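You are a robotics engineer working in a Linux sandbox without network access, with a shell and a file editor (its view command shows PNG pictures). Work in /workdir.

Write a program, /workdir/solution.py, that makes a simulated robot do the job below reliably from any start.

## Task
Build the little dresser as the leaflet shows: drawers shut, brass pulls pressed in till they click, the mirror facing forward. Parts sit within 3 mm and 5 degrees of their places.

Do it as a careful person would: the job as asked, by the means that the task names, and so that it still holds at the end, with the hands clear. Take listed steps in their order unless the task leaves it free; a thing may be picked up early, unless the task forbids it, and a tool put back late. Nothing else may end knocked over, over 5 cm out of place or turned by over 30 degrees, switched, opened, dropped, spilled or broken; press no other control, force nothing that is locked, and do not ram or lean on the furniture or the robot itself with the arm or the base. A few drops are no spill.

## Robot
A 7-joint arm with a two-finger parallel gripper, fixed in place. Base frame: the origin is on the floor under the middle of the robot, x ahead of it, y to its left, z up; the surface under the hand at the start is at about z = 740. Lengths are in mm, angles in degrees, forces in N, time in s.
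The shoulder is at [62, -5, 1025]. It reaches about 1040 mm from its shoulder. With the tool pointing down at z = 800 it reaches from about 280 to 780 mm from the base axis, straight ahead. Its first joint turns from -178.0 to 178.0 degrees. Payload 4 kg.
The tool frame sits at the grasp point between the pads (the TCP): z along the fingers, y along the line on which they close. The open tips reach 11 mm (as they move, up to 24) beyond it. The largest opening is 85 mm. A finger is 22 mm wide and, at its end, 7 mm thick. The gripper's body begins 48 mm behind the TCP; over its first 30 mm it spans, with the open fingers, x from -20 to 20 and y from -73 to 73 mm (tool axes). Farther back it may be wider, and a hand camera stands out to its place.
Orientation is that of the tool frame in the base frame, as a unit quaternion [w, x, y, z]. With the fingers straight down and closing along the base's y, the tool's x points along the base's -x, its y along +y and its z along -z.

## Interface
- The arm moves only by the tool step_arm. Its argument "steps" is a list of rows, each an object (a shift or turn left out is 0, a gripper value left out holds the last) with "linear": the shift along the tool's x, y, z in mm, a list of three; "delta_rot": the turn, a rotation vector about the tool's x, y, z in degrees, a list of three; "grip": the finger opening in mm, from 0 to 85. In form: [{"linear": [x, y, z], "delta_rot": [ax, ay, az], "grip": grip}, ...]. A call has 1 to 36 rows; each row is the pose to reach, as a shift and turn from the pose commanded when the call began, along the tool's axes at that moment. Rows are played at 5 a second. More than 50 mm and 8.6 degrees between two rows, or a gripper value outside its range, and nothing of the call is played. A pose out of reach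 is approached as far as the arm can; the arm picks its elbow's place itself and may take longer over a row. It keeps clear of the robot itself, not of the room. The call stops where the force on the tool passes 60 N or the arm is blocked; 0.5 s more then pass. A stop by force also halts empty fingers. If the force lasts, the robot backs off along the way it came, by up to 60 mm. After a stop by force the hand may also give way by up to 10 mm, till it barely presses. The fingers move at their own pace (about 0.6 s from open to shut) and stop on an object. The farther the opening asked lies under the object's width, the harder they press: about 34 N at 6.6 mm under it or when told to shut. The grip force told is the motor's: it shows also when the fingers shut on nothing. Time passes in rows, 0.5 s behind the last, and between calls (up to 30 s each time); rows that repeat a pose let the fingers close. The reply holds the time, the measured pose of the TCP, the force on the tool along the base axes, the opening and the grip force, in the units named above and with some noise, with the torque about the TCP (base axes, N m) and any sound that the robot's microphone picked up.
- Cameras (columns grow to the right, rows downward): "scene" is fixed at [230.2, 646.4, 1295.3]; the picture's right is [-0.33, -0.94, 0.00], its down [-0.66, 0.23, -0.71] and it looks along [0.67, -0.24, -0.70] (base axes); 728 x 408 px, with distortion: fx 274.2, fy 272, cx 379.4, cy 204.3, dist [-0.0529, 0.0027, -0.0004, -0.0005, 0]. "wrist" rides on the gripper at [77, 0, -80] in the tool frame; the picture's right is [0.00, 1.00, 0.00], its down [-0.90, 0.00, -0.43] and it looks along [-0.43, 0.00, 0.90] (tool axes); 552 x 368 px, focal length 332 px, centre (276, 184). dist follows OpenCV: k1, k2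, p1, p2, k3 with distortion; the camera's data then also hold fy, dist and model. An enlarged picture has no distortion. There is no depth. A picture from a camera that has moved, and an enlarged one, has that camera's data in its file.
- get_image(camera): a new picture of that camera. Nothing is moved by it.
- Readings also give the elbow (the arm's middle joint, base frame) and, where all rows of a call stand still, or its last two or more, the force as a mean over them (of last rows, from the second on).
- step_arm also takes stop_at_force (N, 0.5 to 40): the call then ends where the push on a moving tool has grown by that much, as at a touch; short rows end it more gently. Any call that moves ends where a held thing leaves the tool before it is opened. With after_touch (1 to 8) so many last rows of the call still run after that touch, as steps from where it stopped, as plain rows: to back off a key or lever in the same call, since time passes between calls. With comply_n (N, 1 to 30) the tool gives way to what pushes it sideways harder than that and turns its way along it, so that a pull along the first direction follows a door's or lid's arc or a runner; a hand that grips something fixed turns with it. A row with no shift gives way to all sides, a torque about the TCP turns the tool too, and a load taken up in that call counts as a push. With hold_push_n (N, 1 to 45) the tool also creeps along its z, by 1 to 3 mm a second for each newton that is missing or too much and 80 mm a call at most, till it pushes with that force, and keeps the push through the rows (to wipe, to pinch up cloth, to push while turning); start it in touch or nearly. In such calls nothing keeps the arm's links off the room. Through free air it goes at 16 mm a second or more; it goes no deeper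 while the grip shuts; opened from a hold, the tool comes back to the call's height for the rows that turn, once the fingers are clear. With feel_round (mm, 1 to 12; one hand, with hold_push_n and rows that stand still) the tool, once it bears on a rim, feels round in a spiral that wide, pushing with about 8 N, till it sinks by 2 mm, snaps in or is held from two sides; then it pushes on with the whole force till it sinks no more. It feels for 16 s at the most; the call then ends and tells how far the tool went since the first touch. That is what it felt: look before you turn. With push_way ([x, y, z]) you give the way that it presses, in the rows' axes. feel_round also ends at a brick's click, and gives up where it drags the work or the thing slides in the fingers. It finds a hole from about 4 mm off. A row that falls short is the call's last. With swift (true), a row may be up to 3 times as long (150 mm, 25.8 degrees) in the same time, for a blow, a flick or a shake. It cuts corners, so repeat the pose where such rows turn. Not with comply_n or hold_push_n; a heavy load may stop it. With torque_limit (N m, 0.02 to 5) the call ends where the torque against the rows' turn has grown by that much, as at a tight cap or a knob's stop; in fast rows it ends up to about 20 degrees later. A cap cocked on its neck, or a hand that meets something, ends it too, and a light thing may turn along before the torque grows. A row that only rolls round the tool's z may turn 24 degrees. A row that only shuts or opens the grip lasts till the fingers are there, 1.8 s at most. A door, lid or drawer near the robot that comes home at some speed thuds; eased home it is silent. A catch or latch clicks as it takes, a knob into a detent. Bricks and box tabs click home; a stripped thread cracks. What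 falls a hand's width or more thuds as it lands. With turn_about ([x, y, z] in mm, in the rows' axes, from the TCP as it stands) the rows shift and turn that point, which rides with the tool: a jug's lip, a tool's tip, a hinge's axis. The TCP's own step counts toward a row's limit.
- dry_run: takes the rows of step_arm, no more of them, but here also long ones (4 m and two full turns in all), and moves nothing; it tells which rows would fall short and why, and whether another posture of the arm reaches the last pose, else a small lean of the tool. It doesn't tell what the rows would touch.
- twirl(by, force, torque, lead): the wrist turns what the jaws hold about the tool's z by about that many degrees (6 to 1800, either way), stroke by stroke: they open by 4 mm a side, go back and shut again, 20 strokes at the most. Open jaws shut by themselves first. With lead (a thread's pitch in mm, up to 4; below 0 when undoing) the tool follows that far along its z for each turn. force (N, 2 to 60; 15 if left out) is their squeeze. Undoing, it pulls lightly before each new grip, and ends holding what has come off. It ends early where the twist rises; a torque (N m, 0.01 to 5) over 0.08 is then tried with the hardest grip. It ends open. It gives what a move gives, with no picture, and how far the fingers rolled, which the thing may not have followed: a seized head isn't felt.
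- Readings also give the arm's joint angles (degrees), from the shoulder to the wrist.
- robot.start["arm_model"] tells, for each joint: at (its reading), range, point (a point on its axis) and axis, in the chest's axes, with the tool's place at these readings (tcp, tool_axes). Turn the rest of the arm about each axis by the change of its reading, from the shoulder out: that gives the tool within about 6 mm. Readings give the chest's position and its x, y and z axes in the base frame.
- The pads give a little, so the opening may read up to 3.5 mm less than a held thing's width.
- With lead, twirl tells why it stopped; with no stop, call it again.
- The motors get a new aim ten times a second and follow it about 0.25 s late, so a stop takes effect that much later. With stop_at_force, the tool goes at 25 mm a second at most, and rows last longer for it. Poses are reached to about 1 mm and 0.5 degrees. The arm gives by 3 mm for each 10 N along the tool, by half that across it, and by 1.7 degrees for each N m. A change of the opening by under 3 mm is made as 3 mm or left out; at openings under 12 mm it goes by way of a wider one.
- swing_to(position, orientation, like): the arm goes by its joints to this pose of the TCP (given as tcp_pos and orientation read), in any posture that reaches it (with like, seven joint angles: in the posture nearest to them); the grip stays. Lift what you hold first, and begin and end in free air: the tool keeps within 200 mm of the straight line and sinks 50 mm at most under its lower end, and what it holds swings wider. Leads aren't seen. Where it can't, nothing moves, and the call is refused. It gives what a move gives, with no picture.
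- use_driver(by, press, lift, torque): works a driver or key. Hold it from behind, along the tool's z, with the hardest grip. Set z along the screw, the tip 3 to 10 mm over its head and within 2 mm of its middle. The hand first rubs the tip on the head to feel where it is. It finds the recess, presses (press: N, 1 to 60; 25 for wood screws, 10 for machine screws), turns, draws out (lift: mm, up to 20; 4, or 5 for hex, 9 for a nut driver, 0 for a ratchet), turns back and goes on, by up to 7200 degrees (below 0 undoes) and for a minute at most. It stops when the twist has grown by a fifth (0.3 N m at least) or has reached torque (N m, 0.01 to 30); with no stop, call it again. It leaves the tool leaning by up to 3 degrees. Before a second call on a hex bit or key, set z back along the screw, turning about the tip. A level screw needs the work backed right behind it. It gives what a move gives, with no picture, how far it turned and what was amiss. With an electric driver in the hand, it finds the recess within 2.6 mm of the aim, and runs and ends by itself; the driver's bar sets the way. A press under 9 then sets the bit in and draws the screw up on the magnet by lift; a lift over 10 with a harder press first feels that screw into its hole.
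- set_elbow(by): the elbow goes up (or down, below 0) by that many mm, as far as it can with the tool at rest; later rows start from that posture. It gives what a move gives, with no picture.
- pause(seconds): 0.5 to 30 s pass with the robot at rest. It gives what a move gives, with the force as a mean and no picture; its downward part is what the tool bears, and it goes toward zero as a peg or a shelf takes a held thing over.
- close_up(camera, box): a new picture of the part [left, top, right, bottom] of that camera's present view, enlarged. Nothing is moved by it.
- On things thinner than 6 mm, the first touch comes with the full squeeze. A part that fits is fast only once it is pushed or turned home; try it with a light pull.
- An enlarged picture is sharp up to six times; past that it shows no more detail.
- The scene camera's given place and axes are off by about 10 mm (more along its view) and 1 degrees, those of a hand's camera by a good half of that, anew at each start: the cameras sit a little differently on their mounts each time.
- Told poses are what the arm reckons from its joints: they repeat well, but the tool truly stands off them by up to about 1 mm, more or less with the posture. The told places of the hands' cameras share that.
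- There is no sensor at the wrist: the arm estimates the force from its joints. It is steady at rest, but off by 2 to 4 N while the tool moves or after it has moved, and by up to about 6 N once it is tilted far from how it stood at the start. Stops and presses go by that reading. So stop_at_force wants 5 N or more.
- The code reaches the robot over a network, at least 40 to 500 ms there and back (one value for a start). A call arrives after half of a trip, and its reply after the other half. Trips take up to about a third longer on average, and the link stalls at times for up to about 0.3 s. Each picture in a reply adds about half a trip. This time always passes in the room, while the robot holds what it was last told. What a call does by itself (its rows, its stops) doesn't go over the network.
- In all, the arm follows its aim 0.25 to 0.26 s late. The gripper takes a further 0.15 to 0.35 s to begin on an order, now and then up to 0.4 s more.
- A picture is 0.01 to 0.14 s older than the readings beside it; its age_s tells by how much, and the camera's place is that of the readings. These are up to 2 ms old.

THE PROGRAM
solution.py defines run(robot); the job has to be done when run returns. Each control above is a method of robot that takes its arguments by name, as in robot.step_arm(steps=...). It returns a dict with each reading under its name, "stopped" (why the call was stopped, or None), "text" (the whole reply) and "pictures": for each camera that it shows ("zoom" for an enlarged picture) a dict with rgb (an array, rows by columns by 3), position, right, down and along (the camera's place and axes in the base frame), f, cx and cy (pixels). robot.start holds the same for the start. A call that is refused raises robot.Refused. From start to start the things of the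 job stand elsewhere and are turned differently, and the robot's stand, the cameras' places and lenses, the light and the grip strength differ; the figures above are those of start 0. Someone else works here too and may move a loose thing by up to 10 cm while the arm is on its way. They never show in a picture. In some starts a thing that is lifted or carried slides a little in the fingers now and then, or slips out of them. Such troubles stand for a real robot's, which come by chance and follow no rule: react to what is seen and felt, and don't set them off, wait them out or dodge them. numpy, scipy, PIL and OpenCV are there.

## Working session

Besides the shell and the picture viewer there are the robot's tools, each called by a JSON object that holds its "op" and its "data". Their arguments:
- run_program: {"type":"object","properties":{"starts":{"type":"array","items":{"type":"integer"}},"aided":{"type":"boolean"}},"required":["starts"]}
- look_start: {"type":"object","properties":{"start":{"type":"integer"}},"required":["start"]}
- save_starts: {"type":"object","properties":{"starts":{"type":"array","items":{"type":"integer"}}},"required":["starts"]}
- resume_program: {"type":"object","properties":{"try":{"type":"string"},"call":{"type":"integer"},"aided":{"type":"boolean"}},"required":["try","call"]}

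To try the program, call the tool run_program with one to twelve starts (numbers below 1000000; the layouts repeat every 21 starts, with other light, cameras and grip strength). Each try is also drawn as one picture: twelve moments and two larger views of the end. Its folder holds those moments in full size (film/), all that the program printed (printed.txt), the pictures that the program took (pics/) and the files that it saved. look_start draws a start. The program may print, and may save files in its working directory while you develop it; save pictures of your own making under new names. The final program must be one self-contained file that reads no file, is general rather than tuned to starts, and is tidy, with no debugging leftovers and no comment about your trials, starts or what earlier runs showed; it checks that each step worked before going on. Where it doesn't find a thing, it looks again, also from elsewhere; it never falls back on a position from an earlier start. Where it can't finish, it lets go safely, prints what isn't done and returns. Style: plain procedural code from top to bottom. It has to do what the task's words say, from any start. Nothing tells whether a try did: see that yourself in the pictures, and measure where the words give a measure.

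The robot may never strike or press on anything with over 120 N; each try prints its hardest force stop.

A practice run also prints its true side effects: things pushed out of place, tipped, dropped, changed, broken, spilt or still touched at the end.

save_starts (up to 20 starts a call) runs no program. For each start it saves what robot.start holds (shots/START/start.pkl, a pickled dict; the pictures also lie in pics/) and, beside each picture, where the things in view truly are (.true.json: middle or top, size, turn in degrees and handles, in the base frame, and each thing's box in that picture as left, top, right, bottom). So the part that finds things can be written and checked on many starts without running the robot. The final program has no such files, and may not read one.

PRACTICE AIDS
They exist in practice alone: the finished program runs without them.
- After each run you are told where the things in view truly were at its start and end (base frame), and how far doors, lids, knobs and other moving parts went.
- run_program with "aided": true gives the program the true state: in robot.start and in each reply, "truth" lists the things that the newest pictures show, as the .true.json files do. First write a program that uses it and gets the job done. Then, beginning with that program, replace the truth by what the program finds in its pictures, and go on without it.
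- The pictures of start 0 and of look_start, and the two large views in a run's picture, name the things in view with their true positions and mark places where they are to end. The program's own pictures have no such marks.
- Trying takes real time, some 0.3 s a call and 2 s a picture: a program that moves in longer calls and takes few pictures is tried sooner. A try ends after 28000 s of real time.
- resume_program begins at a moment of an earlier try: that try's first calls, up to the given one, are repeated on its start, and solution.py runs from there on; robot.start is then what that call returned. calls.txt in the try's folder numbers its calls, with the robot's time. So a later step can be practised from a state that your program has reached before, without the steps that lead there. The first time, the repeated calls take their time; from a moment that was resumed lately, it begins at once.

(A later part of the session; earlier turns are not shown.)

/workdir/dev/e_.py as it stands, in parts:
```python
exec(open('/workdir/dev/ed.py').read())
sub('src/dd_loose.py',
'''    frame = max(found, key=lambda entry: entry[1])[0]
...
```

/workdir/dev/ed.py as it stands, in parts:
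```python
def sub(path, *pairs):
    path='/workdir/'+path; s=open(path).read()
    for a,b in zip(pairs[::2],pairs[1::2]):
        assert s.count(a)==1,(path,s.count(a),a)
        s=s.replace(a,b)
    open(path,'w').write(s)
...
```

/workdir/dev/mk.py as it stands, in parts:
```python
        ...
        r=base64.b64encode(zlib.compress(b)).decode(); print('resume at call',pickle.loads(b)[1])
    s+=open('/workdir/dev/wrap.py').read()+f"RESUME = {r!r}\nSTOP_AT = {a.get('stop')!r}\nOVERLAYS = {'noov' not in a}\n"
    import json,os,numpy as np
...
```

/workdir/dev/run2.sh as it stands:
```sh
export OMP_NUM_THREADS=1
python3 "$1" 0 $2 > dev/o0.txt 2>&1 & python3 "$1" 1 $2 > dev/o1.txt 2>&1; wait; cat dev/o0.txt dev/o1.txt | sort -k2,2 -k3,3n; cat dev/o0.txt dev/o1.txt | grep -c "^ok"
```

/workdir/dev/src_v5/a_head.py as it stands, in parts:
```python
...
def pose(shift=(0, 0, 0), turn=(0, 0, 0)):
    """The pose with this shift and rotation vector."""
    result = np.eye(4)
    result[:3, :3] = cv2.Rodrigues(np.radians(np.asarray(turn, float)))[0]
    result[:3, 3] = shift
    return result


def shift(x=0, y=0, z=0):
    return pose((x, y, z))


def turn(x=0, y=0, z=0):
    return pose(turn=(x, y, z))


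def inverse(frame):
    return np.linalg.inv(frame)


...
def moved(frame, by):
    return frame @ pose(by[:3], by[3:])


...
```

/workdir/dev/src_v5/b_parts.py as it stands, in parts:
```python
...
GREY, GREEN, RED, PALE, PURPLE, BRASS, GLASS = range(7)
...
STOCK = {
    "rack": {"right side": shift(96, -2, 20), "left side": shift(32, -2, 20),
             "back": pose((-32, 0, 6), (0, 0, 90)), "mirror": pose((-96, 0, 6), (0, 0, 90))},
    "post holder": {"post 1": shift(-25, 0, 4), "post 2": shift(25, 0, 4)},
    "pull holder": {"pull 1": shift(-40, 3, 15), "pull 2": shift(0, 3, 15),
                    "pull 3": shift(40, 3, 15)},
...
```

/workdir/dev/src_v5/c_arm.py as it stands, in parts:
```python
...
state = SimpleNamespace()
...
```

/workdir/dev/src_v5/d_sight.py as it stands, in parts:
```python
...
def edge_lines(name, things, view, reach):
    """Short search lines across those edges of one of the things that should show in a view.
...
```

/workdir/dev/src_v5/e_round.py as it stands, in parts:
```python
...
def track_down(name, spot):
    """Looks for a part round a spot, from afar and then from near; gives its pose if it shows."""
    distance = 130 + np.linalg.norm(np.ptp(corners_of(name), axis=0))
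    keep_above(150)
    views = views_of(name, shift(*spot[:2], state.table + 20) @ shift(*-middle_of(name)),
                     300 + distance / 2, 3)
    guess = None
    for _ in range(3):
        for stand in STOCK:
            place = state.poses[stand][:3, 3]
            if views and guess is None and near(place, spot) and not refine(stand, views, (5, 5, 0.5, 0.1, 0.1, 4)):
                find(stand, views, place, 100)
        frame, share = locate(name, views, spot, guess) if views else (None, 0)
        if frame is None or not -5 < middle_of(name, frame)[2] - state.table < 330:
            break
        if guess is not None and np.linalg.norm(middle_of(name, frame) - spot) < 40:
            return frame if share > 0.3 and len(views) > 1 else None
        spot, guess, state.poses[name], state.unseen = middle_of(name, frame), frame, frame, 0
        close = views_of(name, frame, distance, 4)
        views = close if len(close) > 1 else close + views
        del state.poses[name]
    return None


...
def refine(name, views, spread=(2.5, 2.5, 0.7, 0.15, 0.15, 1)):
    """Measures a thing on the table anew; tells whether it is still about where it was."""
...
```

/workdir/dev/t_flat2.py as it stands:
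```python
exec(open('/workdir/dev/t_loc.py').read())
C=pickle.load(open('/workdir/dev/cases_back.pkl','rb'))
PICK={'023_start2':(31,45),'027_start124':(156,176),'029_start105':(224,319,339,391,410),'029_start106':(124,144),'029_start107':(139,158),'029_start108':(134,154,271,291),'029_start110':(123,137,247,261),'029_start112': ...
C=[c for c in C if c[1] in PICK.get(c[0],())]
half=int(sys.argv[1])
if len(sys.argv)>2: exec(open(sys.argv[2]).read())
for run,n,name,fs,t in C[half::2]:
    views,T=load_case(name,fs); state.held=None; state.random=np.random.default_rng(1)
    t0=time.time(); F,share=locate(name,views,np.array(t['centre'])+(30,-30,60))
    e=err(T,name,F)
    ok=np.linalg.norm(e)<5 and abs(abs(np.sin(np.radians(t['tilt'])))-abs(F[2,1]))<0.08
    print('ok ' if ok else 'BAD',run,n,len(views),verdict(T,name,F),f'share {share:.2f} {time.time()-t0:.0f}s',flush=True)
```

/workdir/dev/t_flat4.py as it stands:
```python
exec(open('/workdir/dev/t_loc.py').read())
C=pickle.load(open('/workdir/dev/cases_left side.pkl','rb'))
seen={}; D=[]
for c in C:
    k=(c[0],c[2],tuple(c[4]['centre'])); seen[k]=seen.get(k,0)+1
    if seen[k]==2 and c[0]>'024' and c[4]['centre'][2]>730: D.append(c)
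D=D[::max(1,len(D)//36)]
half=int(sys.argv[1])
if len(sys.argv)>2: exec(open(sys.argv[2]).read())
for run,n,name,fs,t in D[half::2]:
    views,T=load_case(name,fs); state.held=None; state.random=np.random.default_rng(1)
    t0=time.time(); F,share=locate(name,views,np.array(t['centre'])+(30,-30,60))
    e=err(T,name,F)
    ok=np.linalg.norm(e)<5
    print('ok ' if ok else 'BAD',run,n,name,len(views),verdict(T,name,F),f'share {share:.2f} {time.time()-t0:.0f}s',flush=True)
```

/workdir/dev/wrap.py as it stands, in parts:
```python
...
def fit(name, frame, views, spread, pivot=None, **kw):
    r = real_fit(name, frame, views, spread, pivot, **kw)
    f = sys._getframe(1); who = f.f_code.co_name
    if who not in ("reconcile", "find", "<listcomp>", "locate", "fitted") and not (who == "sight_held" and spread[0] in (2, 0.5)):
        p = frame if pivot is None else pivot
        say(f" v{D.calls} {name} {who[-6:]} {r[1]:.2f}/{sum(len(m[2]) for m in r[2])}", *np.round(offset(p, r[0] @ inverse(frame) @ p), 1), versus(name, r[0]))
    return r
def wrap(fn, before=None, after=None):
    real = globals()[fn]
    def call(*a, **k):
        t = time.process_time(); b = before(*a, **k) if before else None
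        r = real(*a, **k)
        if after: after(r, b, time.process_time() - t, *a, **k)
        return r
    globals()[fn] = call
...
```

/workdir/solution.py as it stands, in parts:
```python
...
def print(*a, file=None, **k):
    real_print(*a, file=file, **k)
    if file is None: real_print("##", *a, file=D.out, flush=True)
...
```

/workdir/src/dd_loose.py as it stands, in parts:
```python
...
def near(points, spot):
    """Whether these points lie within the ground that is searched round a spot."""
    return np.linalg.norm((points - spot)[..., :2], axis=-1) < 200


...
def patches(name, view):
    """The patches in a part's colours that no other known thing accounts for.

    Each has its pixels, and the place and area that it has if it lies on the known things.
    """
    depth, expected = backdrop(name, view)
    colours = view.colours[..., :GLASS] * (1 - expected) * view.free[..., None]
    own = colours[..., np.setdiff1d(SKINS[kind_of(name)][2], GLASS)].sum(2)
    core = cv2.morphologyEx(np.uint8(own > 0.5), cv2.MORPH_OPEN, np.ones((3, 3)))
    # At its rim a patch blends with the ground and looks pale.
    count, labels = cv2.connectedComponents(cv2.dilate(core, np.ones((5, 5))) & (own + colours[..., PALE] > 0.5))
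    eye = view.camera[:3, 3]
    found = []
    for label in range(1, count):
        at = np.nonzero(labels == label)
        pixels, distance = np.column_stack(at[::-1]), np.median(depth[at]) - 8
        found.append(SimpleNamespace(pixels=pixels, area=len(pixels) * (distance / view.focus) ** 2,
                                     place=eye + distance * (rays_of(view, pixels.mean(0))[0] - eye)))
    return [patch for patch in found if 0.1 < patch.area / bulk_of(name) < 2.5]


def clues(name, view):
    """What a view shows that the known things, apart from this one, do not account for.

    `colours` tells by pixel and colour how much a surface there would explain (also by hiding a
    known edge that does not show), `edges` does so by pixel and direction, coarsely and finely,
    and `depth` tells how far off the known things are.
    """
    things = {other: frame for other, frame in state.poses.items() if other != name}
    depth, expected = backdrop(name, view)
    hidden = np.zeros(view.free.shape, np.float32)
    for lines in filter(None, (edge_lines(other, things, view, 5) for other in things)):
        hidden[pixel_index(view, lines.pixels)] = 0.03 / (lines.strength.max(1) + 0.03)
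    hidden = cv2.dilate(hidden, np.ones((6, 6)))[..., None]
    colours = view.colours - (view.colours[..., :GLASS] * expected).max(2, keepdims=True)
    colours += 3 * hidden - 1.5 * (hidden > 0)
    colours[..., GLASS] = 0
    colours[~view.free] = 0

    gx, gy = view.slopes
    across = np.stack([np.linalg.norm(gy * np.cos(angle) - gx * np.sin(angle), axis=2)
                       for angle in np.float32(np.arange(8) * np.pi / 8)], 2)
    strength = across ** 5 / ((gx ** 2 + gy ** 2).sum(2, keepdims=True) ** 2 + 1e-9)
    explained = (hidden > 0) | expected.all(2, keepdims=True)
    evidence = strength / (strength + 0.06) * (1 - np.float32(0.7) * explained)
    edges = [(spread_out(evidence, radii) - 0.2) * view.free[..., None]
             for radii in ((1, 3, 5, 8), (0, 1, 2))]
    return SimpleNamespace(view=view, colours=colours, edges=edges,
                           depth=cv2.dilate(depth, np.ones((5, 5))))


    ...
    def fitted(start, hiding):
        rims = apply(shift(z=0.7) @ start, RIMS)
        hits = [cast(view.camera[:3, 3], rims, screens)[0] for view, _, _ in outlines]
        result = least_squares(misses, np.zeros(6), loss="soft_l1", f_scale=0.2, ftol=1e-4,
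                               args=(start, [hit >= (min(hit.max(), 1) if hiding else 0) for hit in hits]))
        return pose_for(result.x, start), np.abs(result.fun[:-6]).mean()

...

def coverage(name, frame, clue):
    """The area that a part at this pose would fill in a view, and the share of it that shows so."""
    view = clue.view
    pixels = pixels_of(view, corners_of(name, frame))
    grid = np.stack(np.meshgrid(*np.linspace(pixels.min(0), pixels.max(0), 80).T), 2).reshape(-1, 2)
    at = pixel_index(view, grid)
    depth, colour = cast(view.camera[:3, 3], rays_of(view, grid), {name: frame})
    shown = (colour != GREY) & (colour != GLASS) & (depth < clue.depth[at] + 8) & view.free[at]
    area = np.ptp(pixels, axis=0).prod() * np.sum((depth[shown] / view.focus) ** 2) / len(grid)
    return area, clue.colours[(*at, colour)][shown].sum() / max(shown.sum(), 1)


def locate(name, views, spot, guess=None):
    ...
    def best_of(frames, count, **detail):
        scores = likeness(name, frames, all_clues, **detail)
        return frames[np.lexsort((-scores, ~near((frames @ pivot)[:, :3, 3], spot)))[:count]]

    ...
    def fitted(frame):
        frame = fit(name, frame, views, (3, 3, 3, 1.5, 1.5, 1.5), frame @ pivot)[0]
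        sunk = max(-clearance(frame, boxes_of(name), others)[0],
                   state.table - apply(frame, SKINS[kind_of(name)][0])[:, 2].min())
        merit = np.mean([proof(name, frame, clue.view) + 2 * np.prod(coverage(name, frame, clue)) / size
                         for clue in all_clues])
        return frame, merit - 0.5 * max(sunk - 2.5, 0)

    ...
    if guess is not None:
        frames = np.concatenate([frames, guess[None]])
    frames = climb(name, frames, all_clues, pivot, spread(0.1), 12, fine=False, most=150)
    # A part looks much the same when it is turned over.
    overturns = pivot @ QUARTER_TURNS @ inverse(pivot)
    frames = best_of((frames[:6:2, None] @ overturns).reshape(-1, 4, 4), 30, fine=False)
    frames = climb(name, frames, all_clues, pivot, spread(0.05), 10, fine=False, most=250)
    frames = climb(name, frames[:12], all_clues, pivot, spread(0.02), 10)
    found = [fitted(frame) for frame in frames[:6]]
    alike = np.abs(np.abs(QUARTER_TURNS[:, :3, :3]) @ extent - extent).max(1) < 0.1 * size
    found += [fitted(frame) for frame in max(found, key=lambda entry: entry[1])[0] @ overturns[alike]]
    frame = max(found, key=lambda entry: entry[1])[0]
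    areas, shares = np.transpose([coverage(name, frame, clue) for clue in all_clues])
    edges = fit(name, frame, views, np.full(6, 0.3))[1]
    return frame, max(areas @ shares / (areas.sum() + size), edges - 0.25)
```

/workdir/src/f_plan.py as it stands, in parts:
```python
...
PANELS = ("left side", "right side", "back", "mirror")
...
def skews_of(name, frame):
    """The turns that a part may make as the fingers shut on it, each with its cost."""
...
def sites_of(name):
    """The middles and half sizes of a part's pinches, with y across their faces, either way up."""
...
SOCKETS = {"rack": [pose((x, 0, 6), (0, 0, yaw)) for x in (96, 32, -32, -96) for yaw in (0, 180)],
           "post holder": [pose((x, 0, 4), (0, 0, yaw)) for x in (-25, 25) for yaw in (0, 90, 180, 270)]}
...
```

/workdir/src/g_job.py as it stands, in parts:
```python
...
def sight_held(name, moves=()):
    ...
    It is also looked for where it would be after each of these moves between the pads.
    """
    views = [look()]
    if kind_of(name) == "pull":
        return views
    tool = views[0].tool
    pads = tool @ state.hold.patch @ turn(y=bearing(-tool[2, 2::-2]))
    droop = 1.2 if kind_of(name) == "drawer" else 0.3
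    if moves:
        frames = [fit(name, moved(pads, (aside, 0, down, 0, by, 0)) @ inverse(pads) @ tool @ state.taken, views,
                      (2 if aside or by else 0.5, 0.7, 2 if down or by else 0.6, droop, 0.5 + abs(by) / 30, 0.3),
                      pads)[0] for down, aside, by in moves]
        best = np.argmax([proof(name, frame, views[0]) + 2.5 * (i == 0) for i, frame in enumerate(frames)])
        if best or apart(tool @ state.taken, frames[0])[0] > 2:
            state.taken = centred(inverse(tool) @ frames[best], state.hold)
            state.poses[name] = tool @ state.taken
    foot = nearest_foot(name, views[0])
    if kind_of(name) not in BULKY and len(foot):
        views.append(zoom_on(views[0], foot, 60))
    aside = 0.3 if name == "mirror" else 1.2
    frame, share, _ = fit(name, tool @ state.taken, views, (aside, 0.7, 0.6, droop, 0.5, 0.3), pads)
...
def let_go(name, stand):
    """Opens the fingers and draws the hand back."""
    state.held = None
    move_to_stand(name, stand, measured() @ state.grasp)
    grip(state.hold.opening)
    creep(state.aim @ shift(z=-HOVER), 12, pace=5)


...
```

View /workdir/dev/g1.png

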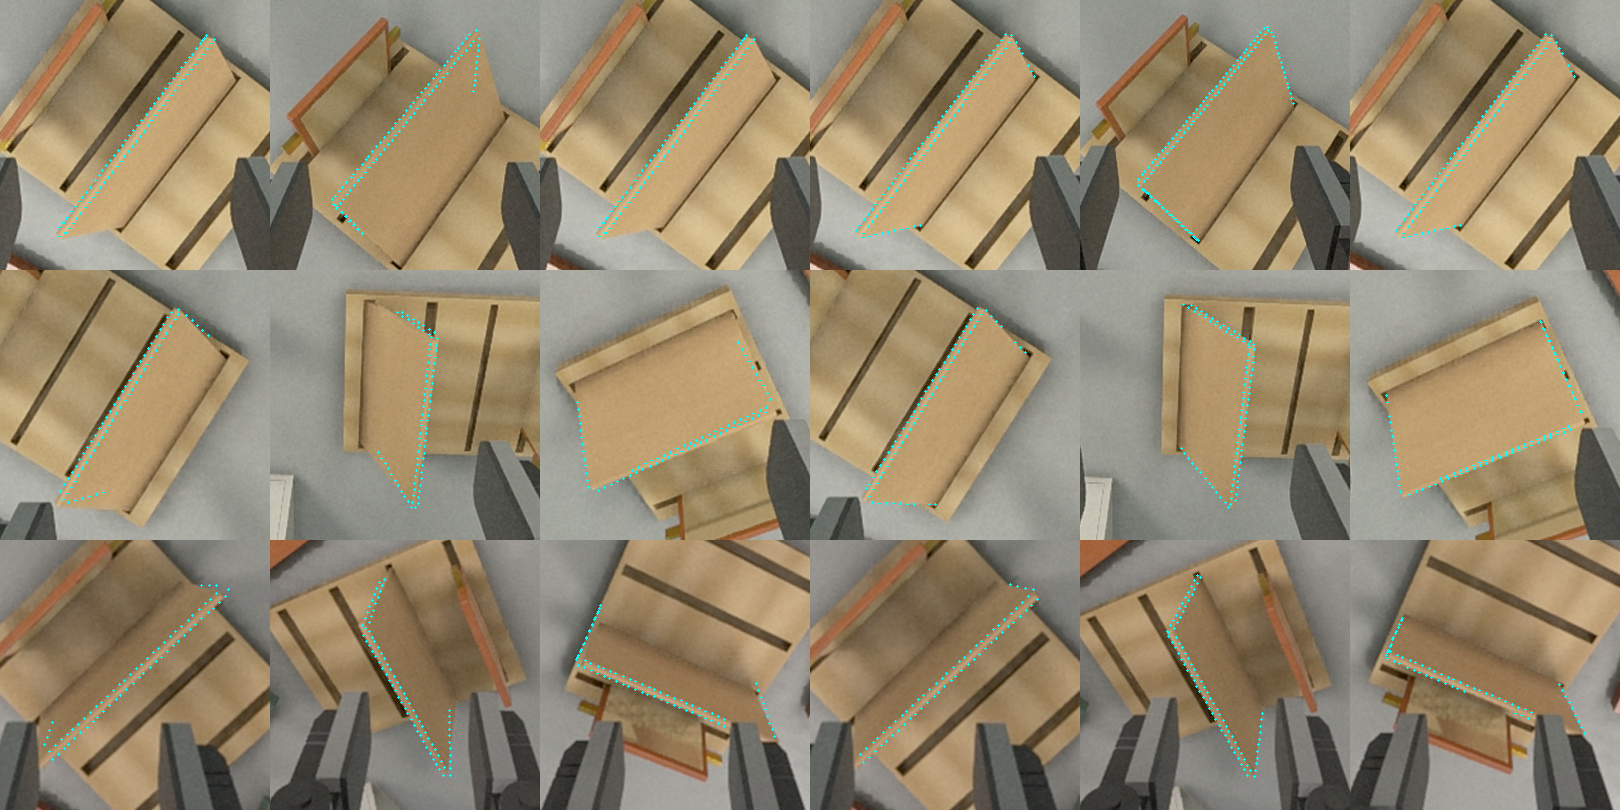

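```bash
cd /workdir; export OMP_NUM_THREADS=1; python3 - <<'EOF'
exec(open('/workdir/dev/ed.py').read())
sub('src/dd_loose.py',
'''def coverage(name, frame, clue):''','''def slotted(name):
    """The poses in which a panel could stand or lean in the rack."""
    home = STOCK["rack"][name]
    return np.array([state.poses["rack"] @ socket @ pose((0, along, 4), (0, lean, 0))
                     @ shift(-home[0, 3], 0, -10) @ home for socket, along, lean
                     in product(SOCKETS["rack"], range(-24, 25, 6), range(-28, 29, 4))])


def coverage(name, frame, clue):''',
'''merit - 0.5 * max(sunk - 2.5, 0)''','''merit - max(sunk - 2.5, 0)''',
'''    found = [fitted(frame) for frame in frames[:6]]
''','''    found = [fitted(frame) for frame in frames[:6]]
    if name in PANELS:
        found += [fitted(frame) for frame in best_of(slotted(name), 5)]
''')
EOF
sh dev/run2.sh dev/t_flat2.py | grep -v "^ok.*\(023\|027\|029_start10[578]\|029_start110\)";  sh dev/run2.sh dev/t_flat4.py | grep "side\|mirror\|BAD"
```

```text
ok  029_start106 124 3 e [-0.3 -0.3 -2. ] tilt 8/9 yaw -13/-13 share 0.64 7s
ok  029_start106 144 4 e [ 0.2  0.5 -3.2] tilt 9/9 yaw 167/-13 share 0.59 9s
ok  029_start112 198 3 e [-1.9  2.  -0.8] tilt 144/38 yaw 7/7 share 0.63 5s
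ok  029_start112 212 3 e [-1.3 -0.8 -0.8] tilt 36/38 yaw 7/7 share 0.64 7s
ok  029_start112 270 3 e [-1.8  0.7  0.6] tilt 153/27 yaw 8/8 share 0.70 6s
ok  029_start112 287 4 e [-1.  -2.1 -0.2] tilt 24/27 yaw 8/8 share 0.62 11s
ok  031_start129 203 2 e [-1.5 -0.2 -1.9] tilt 27/27 yaw -136/44 share 0.71 4s
ok  031_start129 359 3 e [-1.2  1.4  1.8] tilt 154/27 yaw -139/41 share 0.69 7s
ok  033_start129 85 3 e [0.4 0.8 0.3] tilt 90/90 yaw 42/42 share 0.61 7s
ok  033_start129 104 4 e [ 0.5  0.1 -0.8] tilt 91/90 yaw 42/42 share 0.69 11s
ok  033_start129 184 3 e [-0.9 -2.4 -1.5] tilt 89/90 yaw -138/42 share 0.70 6s
ok  033_start129 203 4 e [-0.6  0.4  0.8] tilt 90/90 yaw -138/42 share 0.68 12s
BAD 031_start129 194 3 e [-1.7 30.8  1.1] tilt 12/27 yaw 44/44 share 0.16 7s
BAD 031_start129 271 2 e [ 4.3 15.8 -3. ] tilt 168/27 yaw -137/41 share 0.23 4s
BAD 031_start129 421 3 e [ 1.6 32.4 -2.7] tilt 5/27 yaw 41/41 share 0.26 6s
BAD 031_start129 675 3 e [ -1.6 -32.6  -2.8] tilt 5/27 yaw -138/41 share 0.24 6s
31
ok  026_start118 721 mirror 3 e [ 1.6 -1.  -1.2] tilt 38/44 yaw -137/46 share 0.28 10s
ok  027_start121 137 left side 4 e [ 0.4 -0.3 -0.2] tilt 91/91 yaw 168/167 share 1.06 13s
ok  027_start121 185 left side 4 e [-0.3  0.1 -0.4] tilt 90/90 yaw 179/-179 share 1.04 13s
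ok  029_start105 72 left side 4 e [ 0.2 -0.6 -0.9] tilt 94/93 yaw 84/81 share 1.01 13s
ok  029_start105 151 left side 4 e [ 1.8  0.8 -1.7] tilt 3/4 yaw 81/81 share 0.62 14s
ok  029_start105 494 mirror 4 e [ 0.1  0.1 -1. ] tilt 22/22 yaw 93/93 share 0.63 12s
ok  029_start106 39 right side 4 e [ 0.5 -1.8 -0.3] tilt 0/0 yaw -97/-97 share 0.58 13s
ok  029_start106 226 mirror 4 e [-0.9  1.5 -1. ] tilt 73/73 yaw 138/138 share 0.56 12s
ok  029_start107 71 left side 3 e [ 0.3  1.1 -0.4] tilt 0/0 yaw -49/-49 share 0.63 9s
ok  029_start108 46 right side 4 e [-2.4 -0.4 -1.4] tilt 0/0 yaw -57/-56 share 0.53 13s
ok  029_start109 64 left side 4 e [ 0.2  0.2 -0.3] tilt 89/89 yaw -91/-73 share 0.95 13s
ok  029_start110 39 right side 4 e [ 0.8  0.5 -0.4] tilt 7/8 yaw -92/-92 share 0.50 13s
ok  029_start111 65 left side 4 e [0.1 0.4 1.7] tilt 93/93 yaw 57/65 share 1.03 15s
ok  029_start112 40 right side 4 e [ 0.4 -0.8 -1.5] tilt 66/66 yaw -88/-88 share 0.99 13s
ok  029_start112 137 left side 4 e [ 1.1 -0.9 -0. ] tilt 8/8 yaw -82/-82 share 0.53 14s
ok  029_start112 370 mirror 4 e [ 1.6  0.5 -0.3] tilt 1/1 yaw -163/-163 share 0.65 14s
BAD 027_start120 559 mirror 3 e [ -27.3 -171.6  -70.8] tilt 20/169 yaw 41/129 share 0.00 6s
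```

```bash
cd /workdir; export OMP_NUM_THREADS=1; python3 - <<'EOF'
exec(open('/workdir/dev/ed.py').read())
sub('src/dd_loose.py',
'''edge_lines(other, things, view, 5) for other in things)):
        hidden''','''edge_lines(other, things, view, 2) for other in things)):
        hidden''',
'''3 * hidden - 1.5 * (hidden > 0)''','''2.4 * hidden - (hidden > 0)''')
EOF
sh dev/run2.sh dev/t_flat2.py | grep -v "^ok.*\(023\|027\|029_start10[578]\|029_start110\)";  sh dev/run2.sh dev/t_flat4.py | grep "mirror\|BAD\|^[0-9]"
```

```text
ok  029_start106 124 3 e [-0.2 -0.4 -2. ] tilt 8/9 yaw -13/-13 share 0.63 7s
ok  029_start106 144 4 e [ 0.2  0.5 -3.2] tilt 9/9 yaw 167/-13 share 0.59 8s
ok  029_start112 198 3 e [-2.   3.4 -0.1] tilt 143/38 yaw 7/7 share 0.64 6s
ok  029_start112 212 3 e [ 1.4 -0.9  0.8] tilt 144/38 yaw -173/7 share 0.64 6s
ok  029_start112 270 3 e [ 1.6  1.3 -0.6] tilt 26/27 yaw -172/8 share 0.70 6s
ok  029_start112 287 4 e [ 1.1  0.4 -0.1] tilt 26/27 yaw -172/8 share 0.69 11s
ok  031_start129 194 3 e [-1.  -0.3 -0.3] tilt 26/27 yaw -136/44 share 0.70 6s
ok  031_start129 203 2 e [-1.5 -0.2 -1.9] tilt 27/27 yaw -136/44 share 0.71 4s
ok  031_start129 359 3 e [ 1.1  1.  -1.6] tilt 26/27 yaw 41/41 share 0.69 6s
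ok  031_start129 421 3 e [-0.4 -0.1 -1.2] tilt 27/27 yaw -139/41 share 0.68 6s
ok  031_start129 675 3 e [-0.3 -0.6 -1. ] tilt 26/27 yaw -139/41 share 0.69 6s
ok  033_start129 85 3 e [-0.3 -0.3  0.4] tilt 89/90 yaw -138/42 share 0.57 6s
ok  033_start129 104 4 e [ 0.5  0.1 -0.8] tilt 91/90 yaw 42/42 share 0.68 10s
ok  033_start129 184 3 e [-1.  -2.6 -1.6] tilt 89/90 yaw -138/42 share 0.72 6s
ok  033_start129 203 4 e [-0.6 -0.5 -0.6] tilt 90/90 yaw -138/42 share 0.68 10s
BAD 031_start129 271 2 e [-8.8 29.2  5.5] tilt 127/27 yaw 44/41 share 0.33 3s
34
ok  026_start118 721 mirror 3 e [-0.3 -0.  -1.3] tilt 44/44 yaw 45/46 share 0.55 8s
ok  029_start105 494 mirror 4 e [ 0.2 -0.  -0.5] tilt 22/22 yaw 93/93 share 0.67 12s
ok  029_start106 226 mirror 4 e [-0.9  1.5 -1.1] tilt 73/73 yaw 138/138 share 0.55 12s
ok  029_start112 370 mirror 4 e [ 1.6  0.5 -0.3] tilt 1/1 yaw -163/-163 share 0.65 12s
BAD 027_start120 559 mirror 3 e [ -27.3 -171.6  -70.8] tilt 20/169 yaw 41/129 share 0.00 6s
29
```

```bash
cd /workdir; diff -r dev/src_v5 src; ls runs/*_start1{05,07,10,24,29}/prep.pkl 2>/dev/null
```

```text
diff -r dev/src_v5/dd_loose.py src/dd_loose.py
22c22,25
<     """By pixel, how far off the known things apart from this one are, and their colours near it."""
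---
>     """By pixel, how far off the known things apart from this one are, and their colours near it.
> 
>     The mirror's glass may show any colour.
>     """
29c32,33
<     return depth, cv2.dilate(np.float32(colour[..., None] == np.arange(GLASS)), np.ones((7, 7)))
---
>     colour = colour[..., None]
>     return depth, cv2.dilate(np.float32((colour == np.arange(GLASS)) | (colour == GLASS)), np.ones((7, 7)))
56,57c60,62
<     `colours` tells by pixel and colour how much a surface there would explain, `edges` does so
<     by pixel and direction, coarsely and finely, and `depth` tells how far off the known things are.
---
>     `colours` tells by pixel and colour how much a surface there would explain (also by hiding a
>     known edge that does not show), `edges` does so by pixel and direction, coarsely and finely,
>     and `depth` tells how far off the known things are.
60a66,69
>     hidden = np.zeros(view.free.shape, np.float32)
>     for lines in filter(None, (edge_lines(other, things, view, 2) for other in things)):
>         hidden[pixel_index(view, lines.pixels)] = 0.03 / (lines.strength.max(1) + 0.03)
>     hidden = cv2.dilate(hidden, np.ones((6, 6)))[..., None]
61a71
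>     colours += 2.4 * hidden - (hidden > 0)
65,68d74
<     explained = np.zeros(view.free.shape, np.uint8)
<     for lines in filter(None, (edge_lines(other, things, view, 5) for other in things)):
<         explained[pixel_index(view, lines.pixels)] = 1
<     explained = cv2.dilate(explained, np.ones((6, 6), np.uint8))[..., None]
73,75c79,80
<     evidence = strength / (strength + 0.06)
<     colours -= 1.5 * explained * evidence.max(2, keepdims=True)
<     evidence *= 1 - np.float32(0.7) * explained
---
>     explained = (hidden > 0) | expected.all(2, keepdims=True)
>     evidence = strength / (strength + 0.06) * (1 - np.float32(0.7) * explained)
243a249,256
> def slotted(name):
>     """The poses in which a panel could stand or lean in the rack."""
>     home = STOCK["rack"][name]
>     return np.array([state.poses["rack"] @ socket @ pose((0, along, 4), (0, lean, 0))
>                      @ shift(-home[0, 3], 0, -10) @ home for socket, along, lean
>                      in product(SOCKETS["rack"], range(-24, 25, 6), range(-28, 29, 4))])
> 
> 
279c292
<         return frame, merit - 0.5 * max(sunk - 2.5, 0)
---
>         return frame, merit - max(sunk - 2.5, 0)
291a305,306
>     if name in PANELS:
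>         found += [fitted(frame) for frame in best_of(slotted(name), 5)]
diff -r dev/src_v5/f_plan.py src/f_plan.py
357,358c357,359
<             room = np.full(len(spots), 3)
<         groups.append([rest_of(stand, stance, spot, cost, 2 * max(2 - gap, 0) + 20 * state.balks.count(stand))
---
>             room = np.ones(len(spots))
>         # In a slot that is too wide for it, a panel leans over.
>         groups.append([rest_of(stand, stance, spot, cost, 14 * abs(gap - 1) + 20 * state.balks.count(stand))
diff -r dev/src_v5/g_job.py src/g_job.py
72c72
<     """Measures how far along its slot a panel stands, which does not show well from one end."""
---
>     """Measures how far along its slot a panel stands, and how it leans; if far, it counts as loose."""
75,77c75,83
<     frame, share, _ = fit(name, state.poses[name], views, (5, 5, 1, 2, 2, 1),
<                           shift(*middle_of(name, state.poses[name])))
<     if share > 0.5:
---
>     middle = middle_of(name, state.poses[name])
>     foot = pose((*middle[:2], state.table + 10), (0, 0, bearing(state.poses["rack"][:3, 0])))
>     guesses = [foot @ turn(y=lean) @ inverse(foot) @ state.poses[name] for lean in range(-28, 29, 7)]
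>     frame, share, _ = max((fit(name, guess, views, (4, 4, 1, 2.5, 2.5, 1), foot) for guess in guesses),
>                           key=lambda result: result[1])
>     if share > 0.5 and apart(frame, state.poses[name])[1] > 10:
>         del state.stances[name]
>         move_to_stand(name, None, frame)
>     elif share > 0.5:
310c316,321
<         if creep(tool(here), 6) > 2 or creep(tool(there), 6, pace=3) > 2:
---
>         for force in (6, 8):
>             if creep(tool(here), force) < 2 and creep(tool(there), force, pace=3) < 2:
>                 break
>             slide(tool(here), 3)
>             sight(SLIDES)
>         else:
503,504c514,515
< def touch_up(name, by):
<     """Takes hold of a part that sits in the dresser, and shifts it a little along the plinth's axes."""
---
> def touch_up(name, shifts):
>     """Takes hold of a part that sits in the dresser, and makes small shifts along the plinth's axes."""
510c521,522
<         creep(shift(*state.poses["plinth"][:3, :3] @ by) @ state.aim, 8, pace=0.5)
---
>         for by in shifts:
>             creep(shift(*state.poses["plinth"][:3, :3] @ by) @ state.aim, 8, pace=0.5)
519c531
<         touches = {name.replace("drawer", "pull"): (0, 0.5 - miss[1], 0)
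---
>         touches = {name.replace("drawer", "pull"): [(0, 0.5 - miss[1], 0)]
522,524c534,536
<             touches["mirror"] = (-misses["mirror"][0], 0, 0.5)
<         for name, by in touches.items():
<             touch_up(name, by)
---
>             touches["mirror"] = [(0, 0, 3), (-misses["mirror"][0], 0, 0), (0, 0, -3)]
>         for name, shifts in touches.items():
>             touch_up(name, shifts)
runs/024_start105/prep.pkl
runs/024_start107/prep.pkl
runs/024_start110/prep.pkl
runs/027_start124/prep.pkl
runs/031_start129/prep.pkl
```

```bash
cd /workdir; cp -r src dev/src_v6; python3 dev/mk.py plain; awk 'length>110{print FILENAME":"FNR": "length": "$0}' src/*.py; python3 - <<'EOF'
import ast,re
s=open('/workdir/solution.py').read(); t=ast.parse(s)
names=[n.name for n in t.body if isinstance(n,(ast.FunctionDef,ast.ClassDef))]
for n in t.body:
    if isinstance(n,ast.Assign):
        for x in ast.walk(n.targets[0]):
            if isinstance(x,ast.Name): names.append(x.id)
    if isinstance(n,(ast.Import,ast.ImportFrom)): names+=[a.asname or a.name for a in n.names]
print('unused',[n for n in names if len(re.findall(r'\b'+n+r'\b',s))<2])
print('dups',[n for n in set(names) if names.count(n)>1])
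for a in sorted(set(re.findall(r'state\.(\w+)',s))): 
    c=len(re.findall(r'state\.'+a+r'\b',s))
    if c<3: print(a,c)
# unused locals / params
for f in ast.walk(t):
    if isinstance(f,ast.FunctionDef):
        st=set();ld=set()
        for x in ast.walk(f):
            if isinstance(x,ast.Name): (st if isinstance(x.ctx,ast.Store) else ld).add(x.id)
        args={a.arg for a in f.args.args}
        u=(st|args)-ld-{'_'}
        if u: print('unused in',f.name,u)
print([ (f.name,f.end_lineno-f.lineno) for f in t.body if isinstance(f,ast.FunctionDef) and f.end_lineno-f.lineno>38])
EOF
python3 -m pyflakes solution.py 2>&1 | head
```

```text
2606 lines
src/c_arm.py:261: 115:     found = [[start, end], [start, np.r_[(start[0] + end[0]) / 2, 20, 0, 80, 0, 70, (start[6] + end[6]) / 2], end]]
src/dd_loose.py:46: 113:     count, labels = cv2.connectedComponents(cv2.dilate(core, np.ones((5, 5))) & (own + colours[..., PALE] > 0.5))
src/e_round.py:105: 116:             if views and guess is None and near(place, spot) and not refine(stand, views, (5, 5, 0.5, 0.1, 0.1, 4)):
src/f_plan.py:187: 111:     for (skew, extra), (site, half), angle in product(skews_of(name, frame), sites_of(name), range(0, 360, 8)):
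src/f_plan.py:239: 116:     "mirror": [("rack", turn(z=90) @ turn(y=by), cost) for by, cost in ((0, 0), (72.2, 15), (-72.2, 15), (180, 25))]
src/f_plan.py:385: 113:     return min(ease, 12) - 12 + 2 * (min(room, 5) - 5) - 200 * (room < 0.3) - state.doubt * state.random.random()
src/f_plan.py:564: 116:             merits[flip] -= 15 * (name == "drawer 1") * max(len(blocking) - any("drawer" in b for b in blocking), 0)
src/g_job.py:118: 112:         frames = [fit(name, moved(pads, (aside, 0, down, 0, by, 0)) @ inverse(pads) @ tool @ state.taken, views,
src/g_job.py:119: 113:                       (2 if aside or by else 0.5, 0.7, 2 if down or by else 0.6, droop, 0.5 + abs(by) / 30, 0.3),
unused ['run']
dups []
pad_middle 2
share 2
white 2
[('fit', 53), ('locate', 43), ('detour', 39), ('put_in', 44)]
python3.13: No module named pyflakes
```

```bash
cd /workdir; cat > dev/e_.py <<'EOF'
exec(open('/workdir/dev/ed.py').read())
sub('src/c_arm.py',
'''    found = [[start, end], [start, np.r_[(start[0] + end[0]) / 2, 20, 0, 80, 0, 70, (start[6] + end[6]) / 2], end]]
''','''    midway = (start + end) / 2
    found = [[start, end], [start, np.r_[midway[0], 20, 0, 80, 0, 70, midway[6]], end]]
''',
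'''    state.held = None
    state.random''','''    state.held = None
    state.share = 0
    state.random''')
sub('src/dd_loose.py',
'''    count, labels = cv2.connectedComponents(cv2.dilate(core, np.ones((5, 5))) & (own + colours[..., PALE] > 0.5))
''','''    whole = cv2.dilate(core, np.ones((5, 5))) & (own + colours[..., PALE] > 0.5)
    count, labels = cv2.connectedComponents(whole)
''')
sub('src/e_round.py',
'''        for stand in STOCK:
            place = state.poses[stand][:3, 3]
            if views and guess is None and near(place, spot) and not refine(stand, views, (5, 5, 0.5, 0.1, 0.1, 4)):
''','''        for stand in STOCK if views and guess is None else ():
            place = state.poses[stand][:3, 3]
            if near(place, spot) and not refine(stand, views, (5, 5, 0.5, 0.1, 0.1, 4)):
''')
sub('src/f_plan.py',
'''    found = []
    for (skew, extra), (site, half), angle in product(skews_of(name, frame), sites_of(name), range(0, 360, 8)):
''','''    angles = range(0, 360, 8)
    found = []
    for (skew, extra), (site, half), angle in product(skews_of(name, frame), sites_of(name), angles):
''',
'''    "mirror": [("rack", turn(z=90) @ turn(y=by), cost) for by, cost in ((0, 0), (72.2, 15), (-72.2, 15), (180, 25))]
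''','''    "mirror": [("rack", turn(z=90) @ turn(y=by), cost)
               for by, cost in ((0, 0), (72.2, 15), (-72.2, 15), (180, 25))]
''',
'''    return min(ease, 12) - 12 + 2 * (min(room, 5) - 5) - 200 * (room < 0.3) - state.doubt * state.random.random()
''','''    chance = state.doubt * state.random.random()
    return min(ease, 12) - 12 + 2 * (min(room, 5) - 5) - 200 * (room < 0.3) - chance
''',
'''            merits[flip] -= 15 * (name == "drawer 1") * max(len(blocking) - any("drawer" in b for b in blocking), 0)
''','''            if name == "drawer 1":
                merits[flip] -= 15 * (len(blocking) - any("drawer" in other for other in blocking))
''')
sub('src/g_job.py',
'''    if moves:
        frames = [fit(name, moved(pads, (aside, 0, down, 0, by, 0)) @ inverse(pads) @ tool @ state.taken, views,
                      (2 if aside or by else 0.5, 0.7, 2 if down or by else 0.6, droop, 0.5 + abs(by) / 30, 0.3),
                      pads)[0] for down, aside, by in moves]
''','''
    def after(down, aside, by):
        guess = moved(pads, (aside, 0, down, 0, by, 0)) @ inverse(pads) @ tool @ state.taken
        spread = (2 if aside or by else 0.5, 0.7, 2 if down or by else 0.6, droop, 0.5 + abs(by) / 30, 0.3)
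        return fit(name, guess, views, spread, pads)[0]

    if moves:
        frames = [after(*move) for move in moves]
''')
sub('dev/wrap.py','''"locate", "fitted")''','''"locate", "fitted", "after", "<genexpr>")''')
EOF
python3 dev/e_.py; awk 'length>110{print FILENAME":"FNR}' src/*.py; cat > dev/x7.py <<'EOF'
DROPS = {105: {"back": [(0, 60)]}, 107: {"back": [(0, 80)]}, 110: {"back": [(0, 70)]}, 124: {"back": [(0, 60)]}, 108: {"back": [(1, 50)]}, 109: {"back": [(0, 35)]}}
EOF
python3 dev/mk.py prep=105,107,108,109,110,124 extra=dev/x7.py stop="drawer 1" noov
```

```text
2788 lines
```

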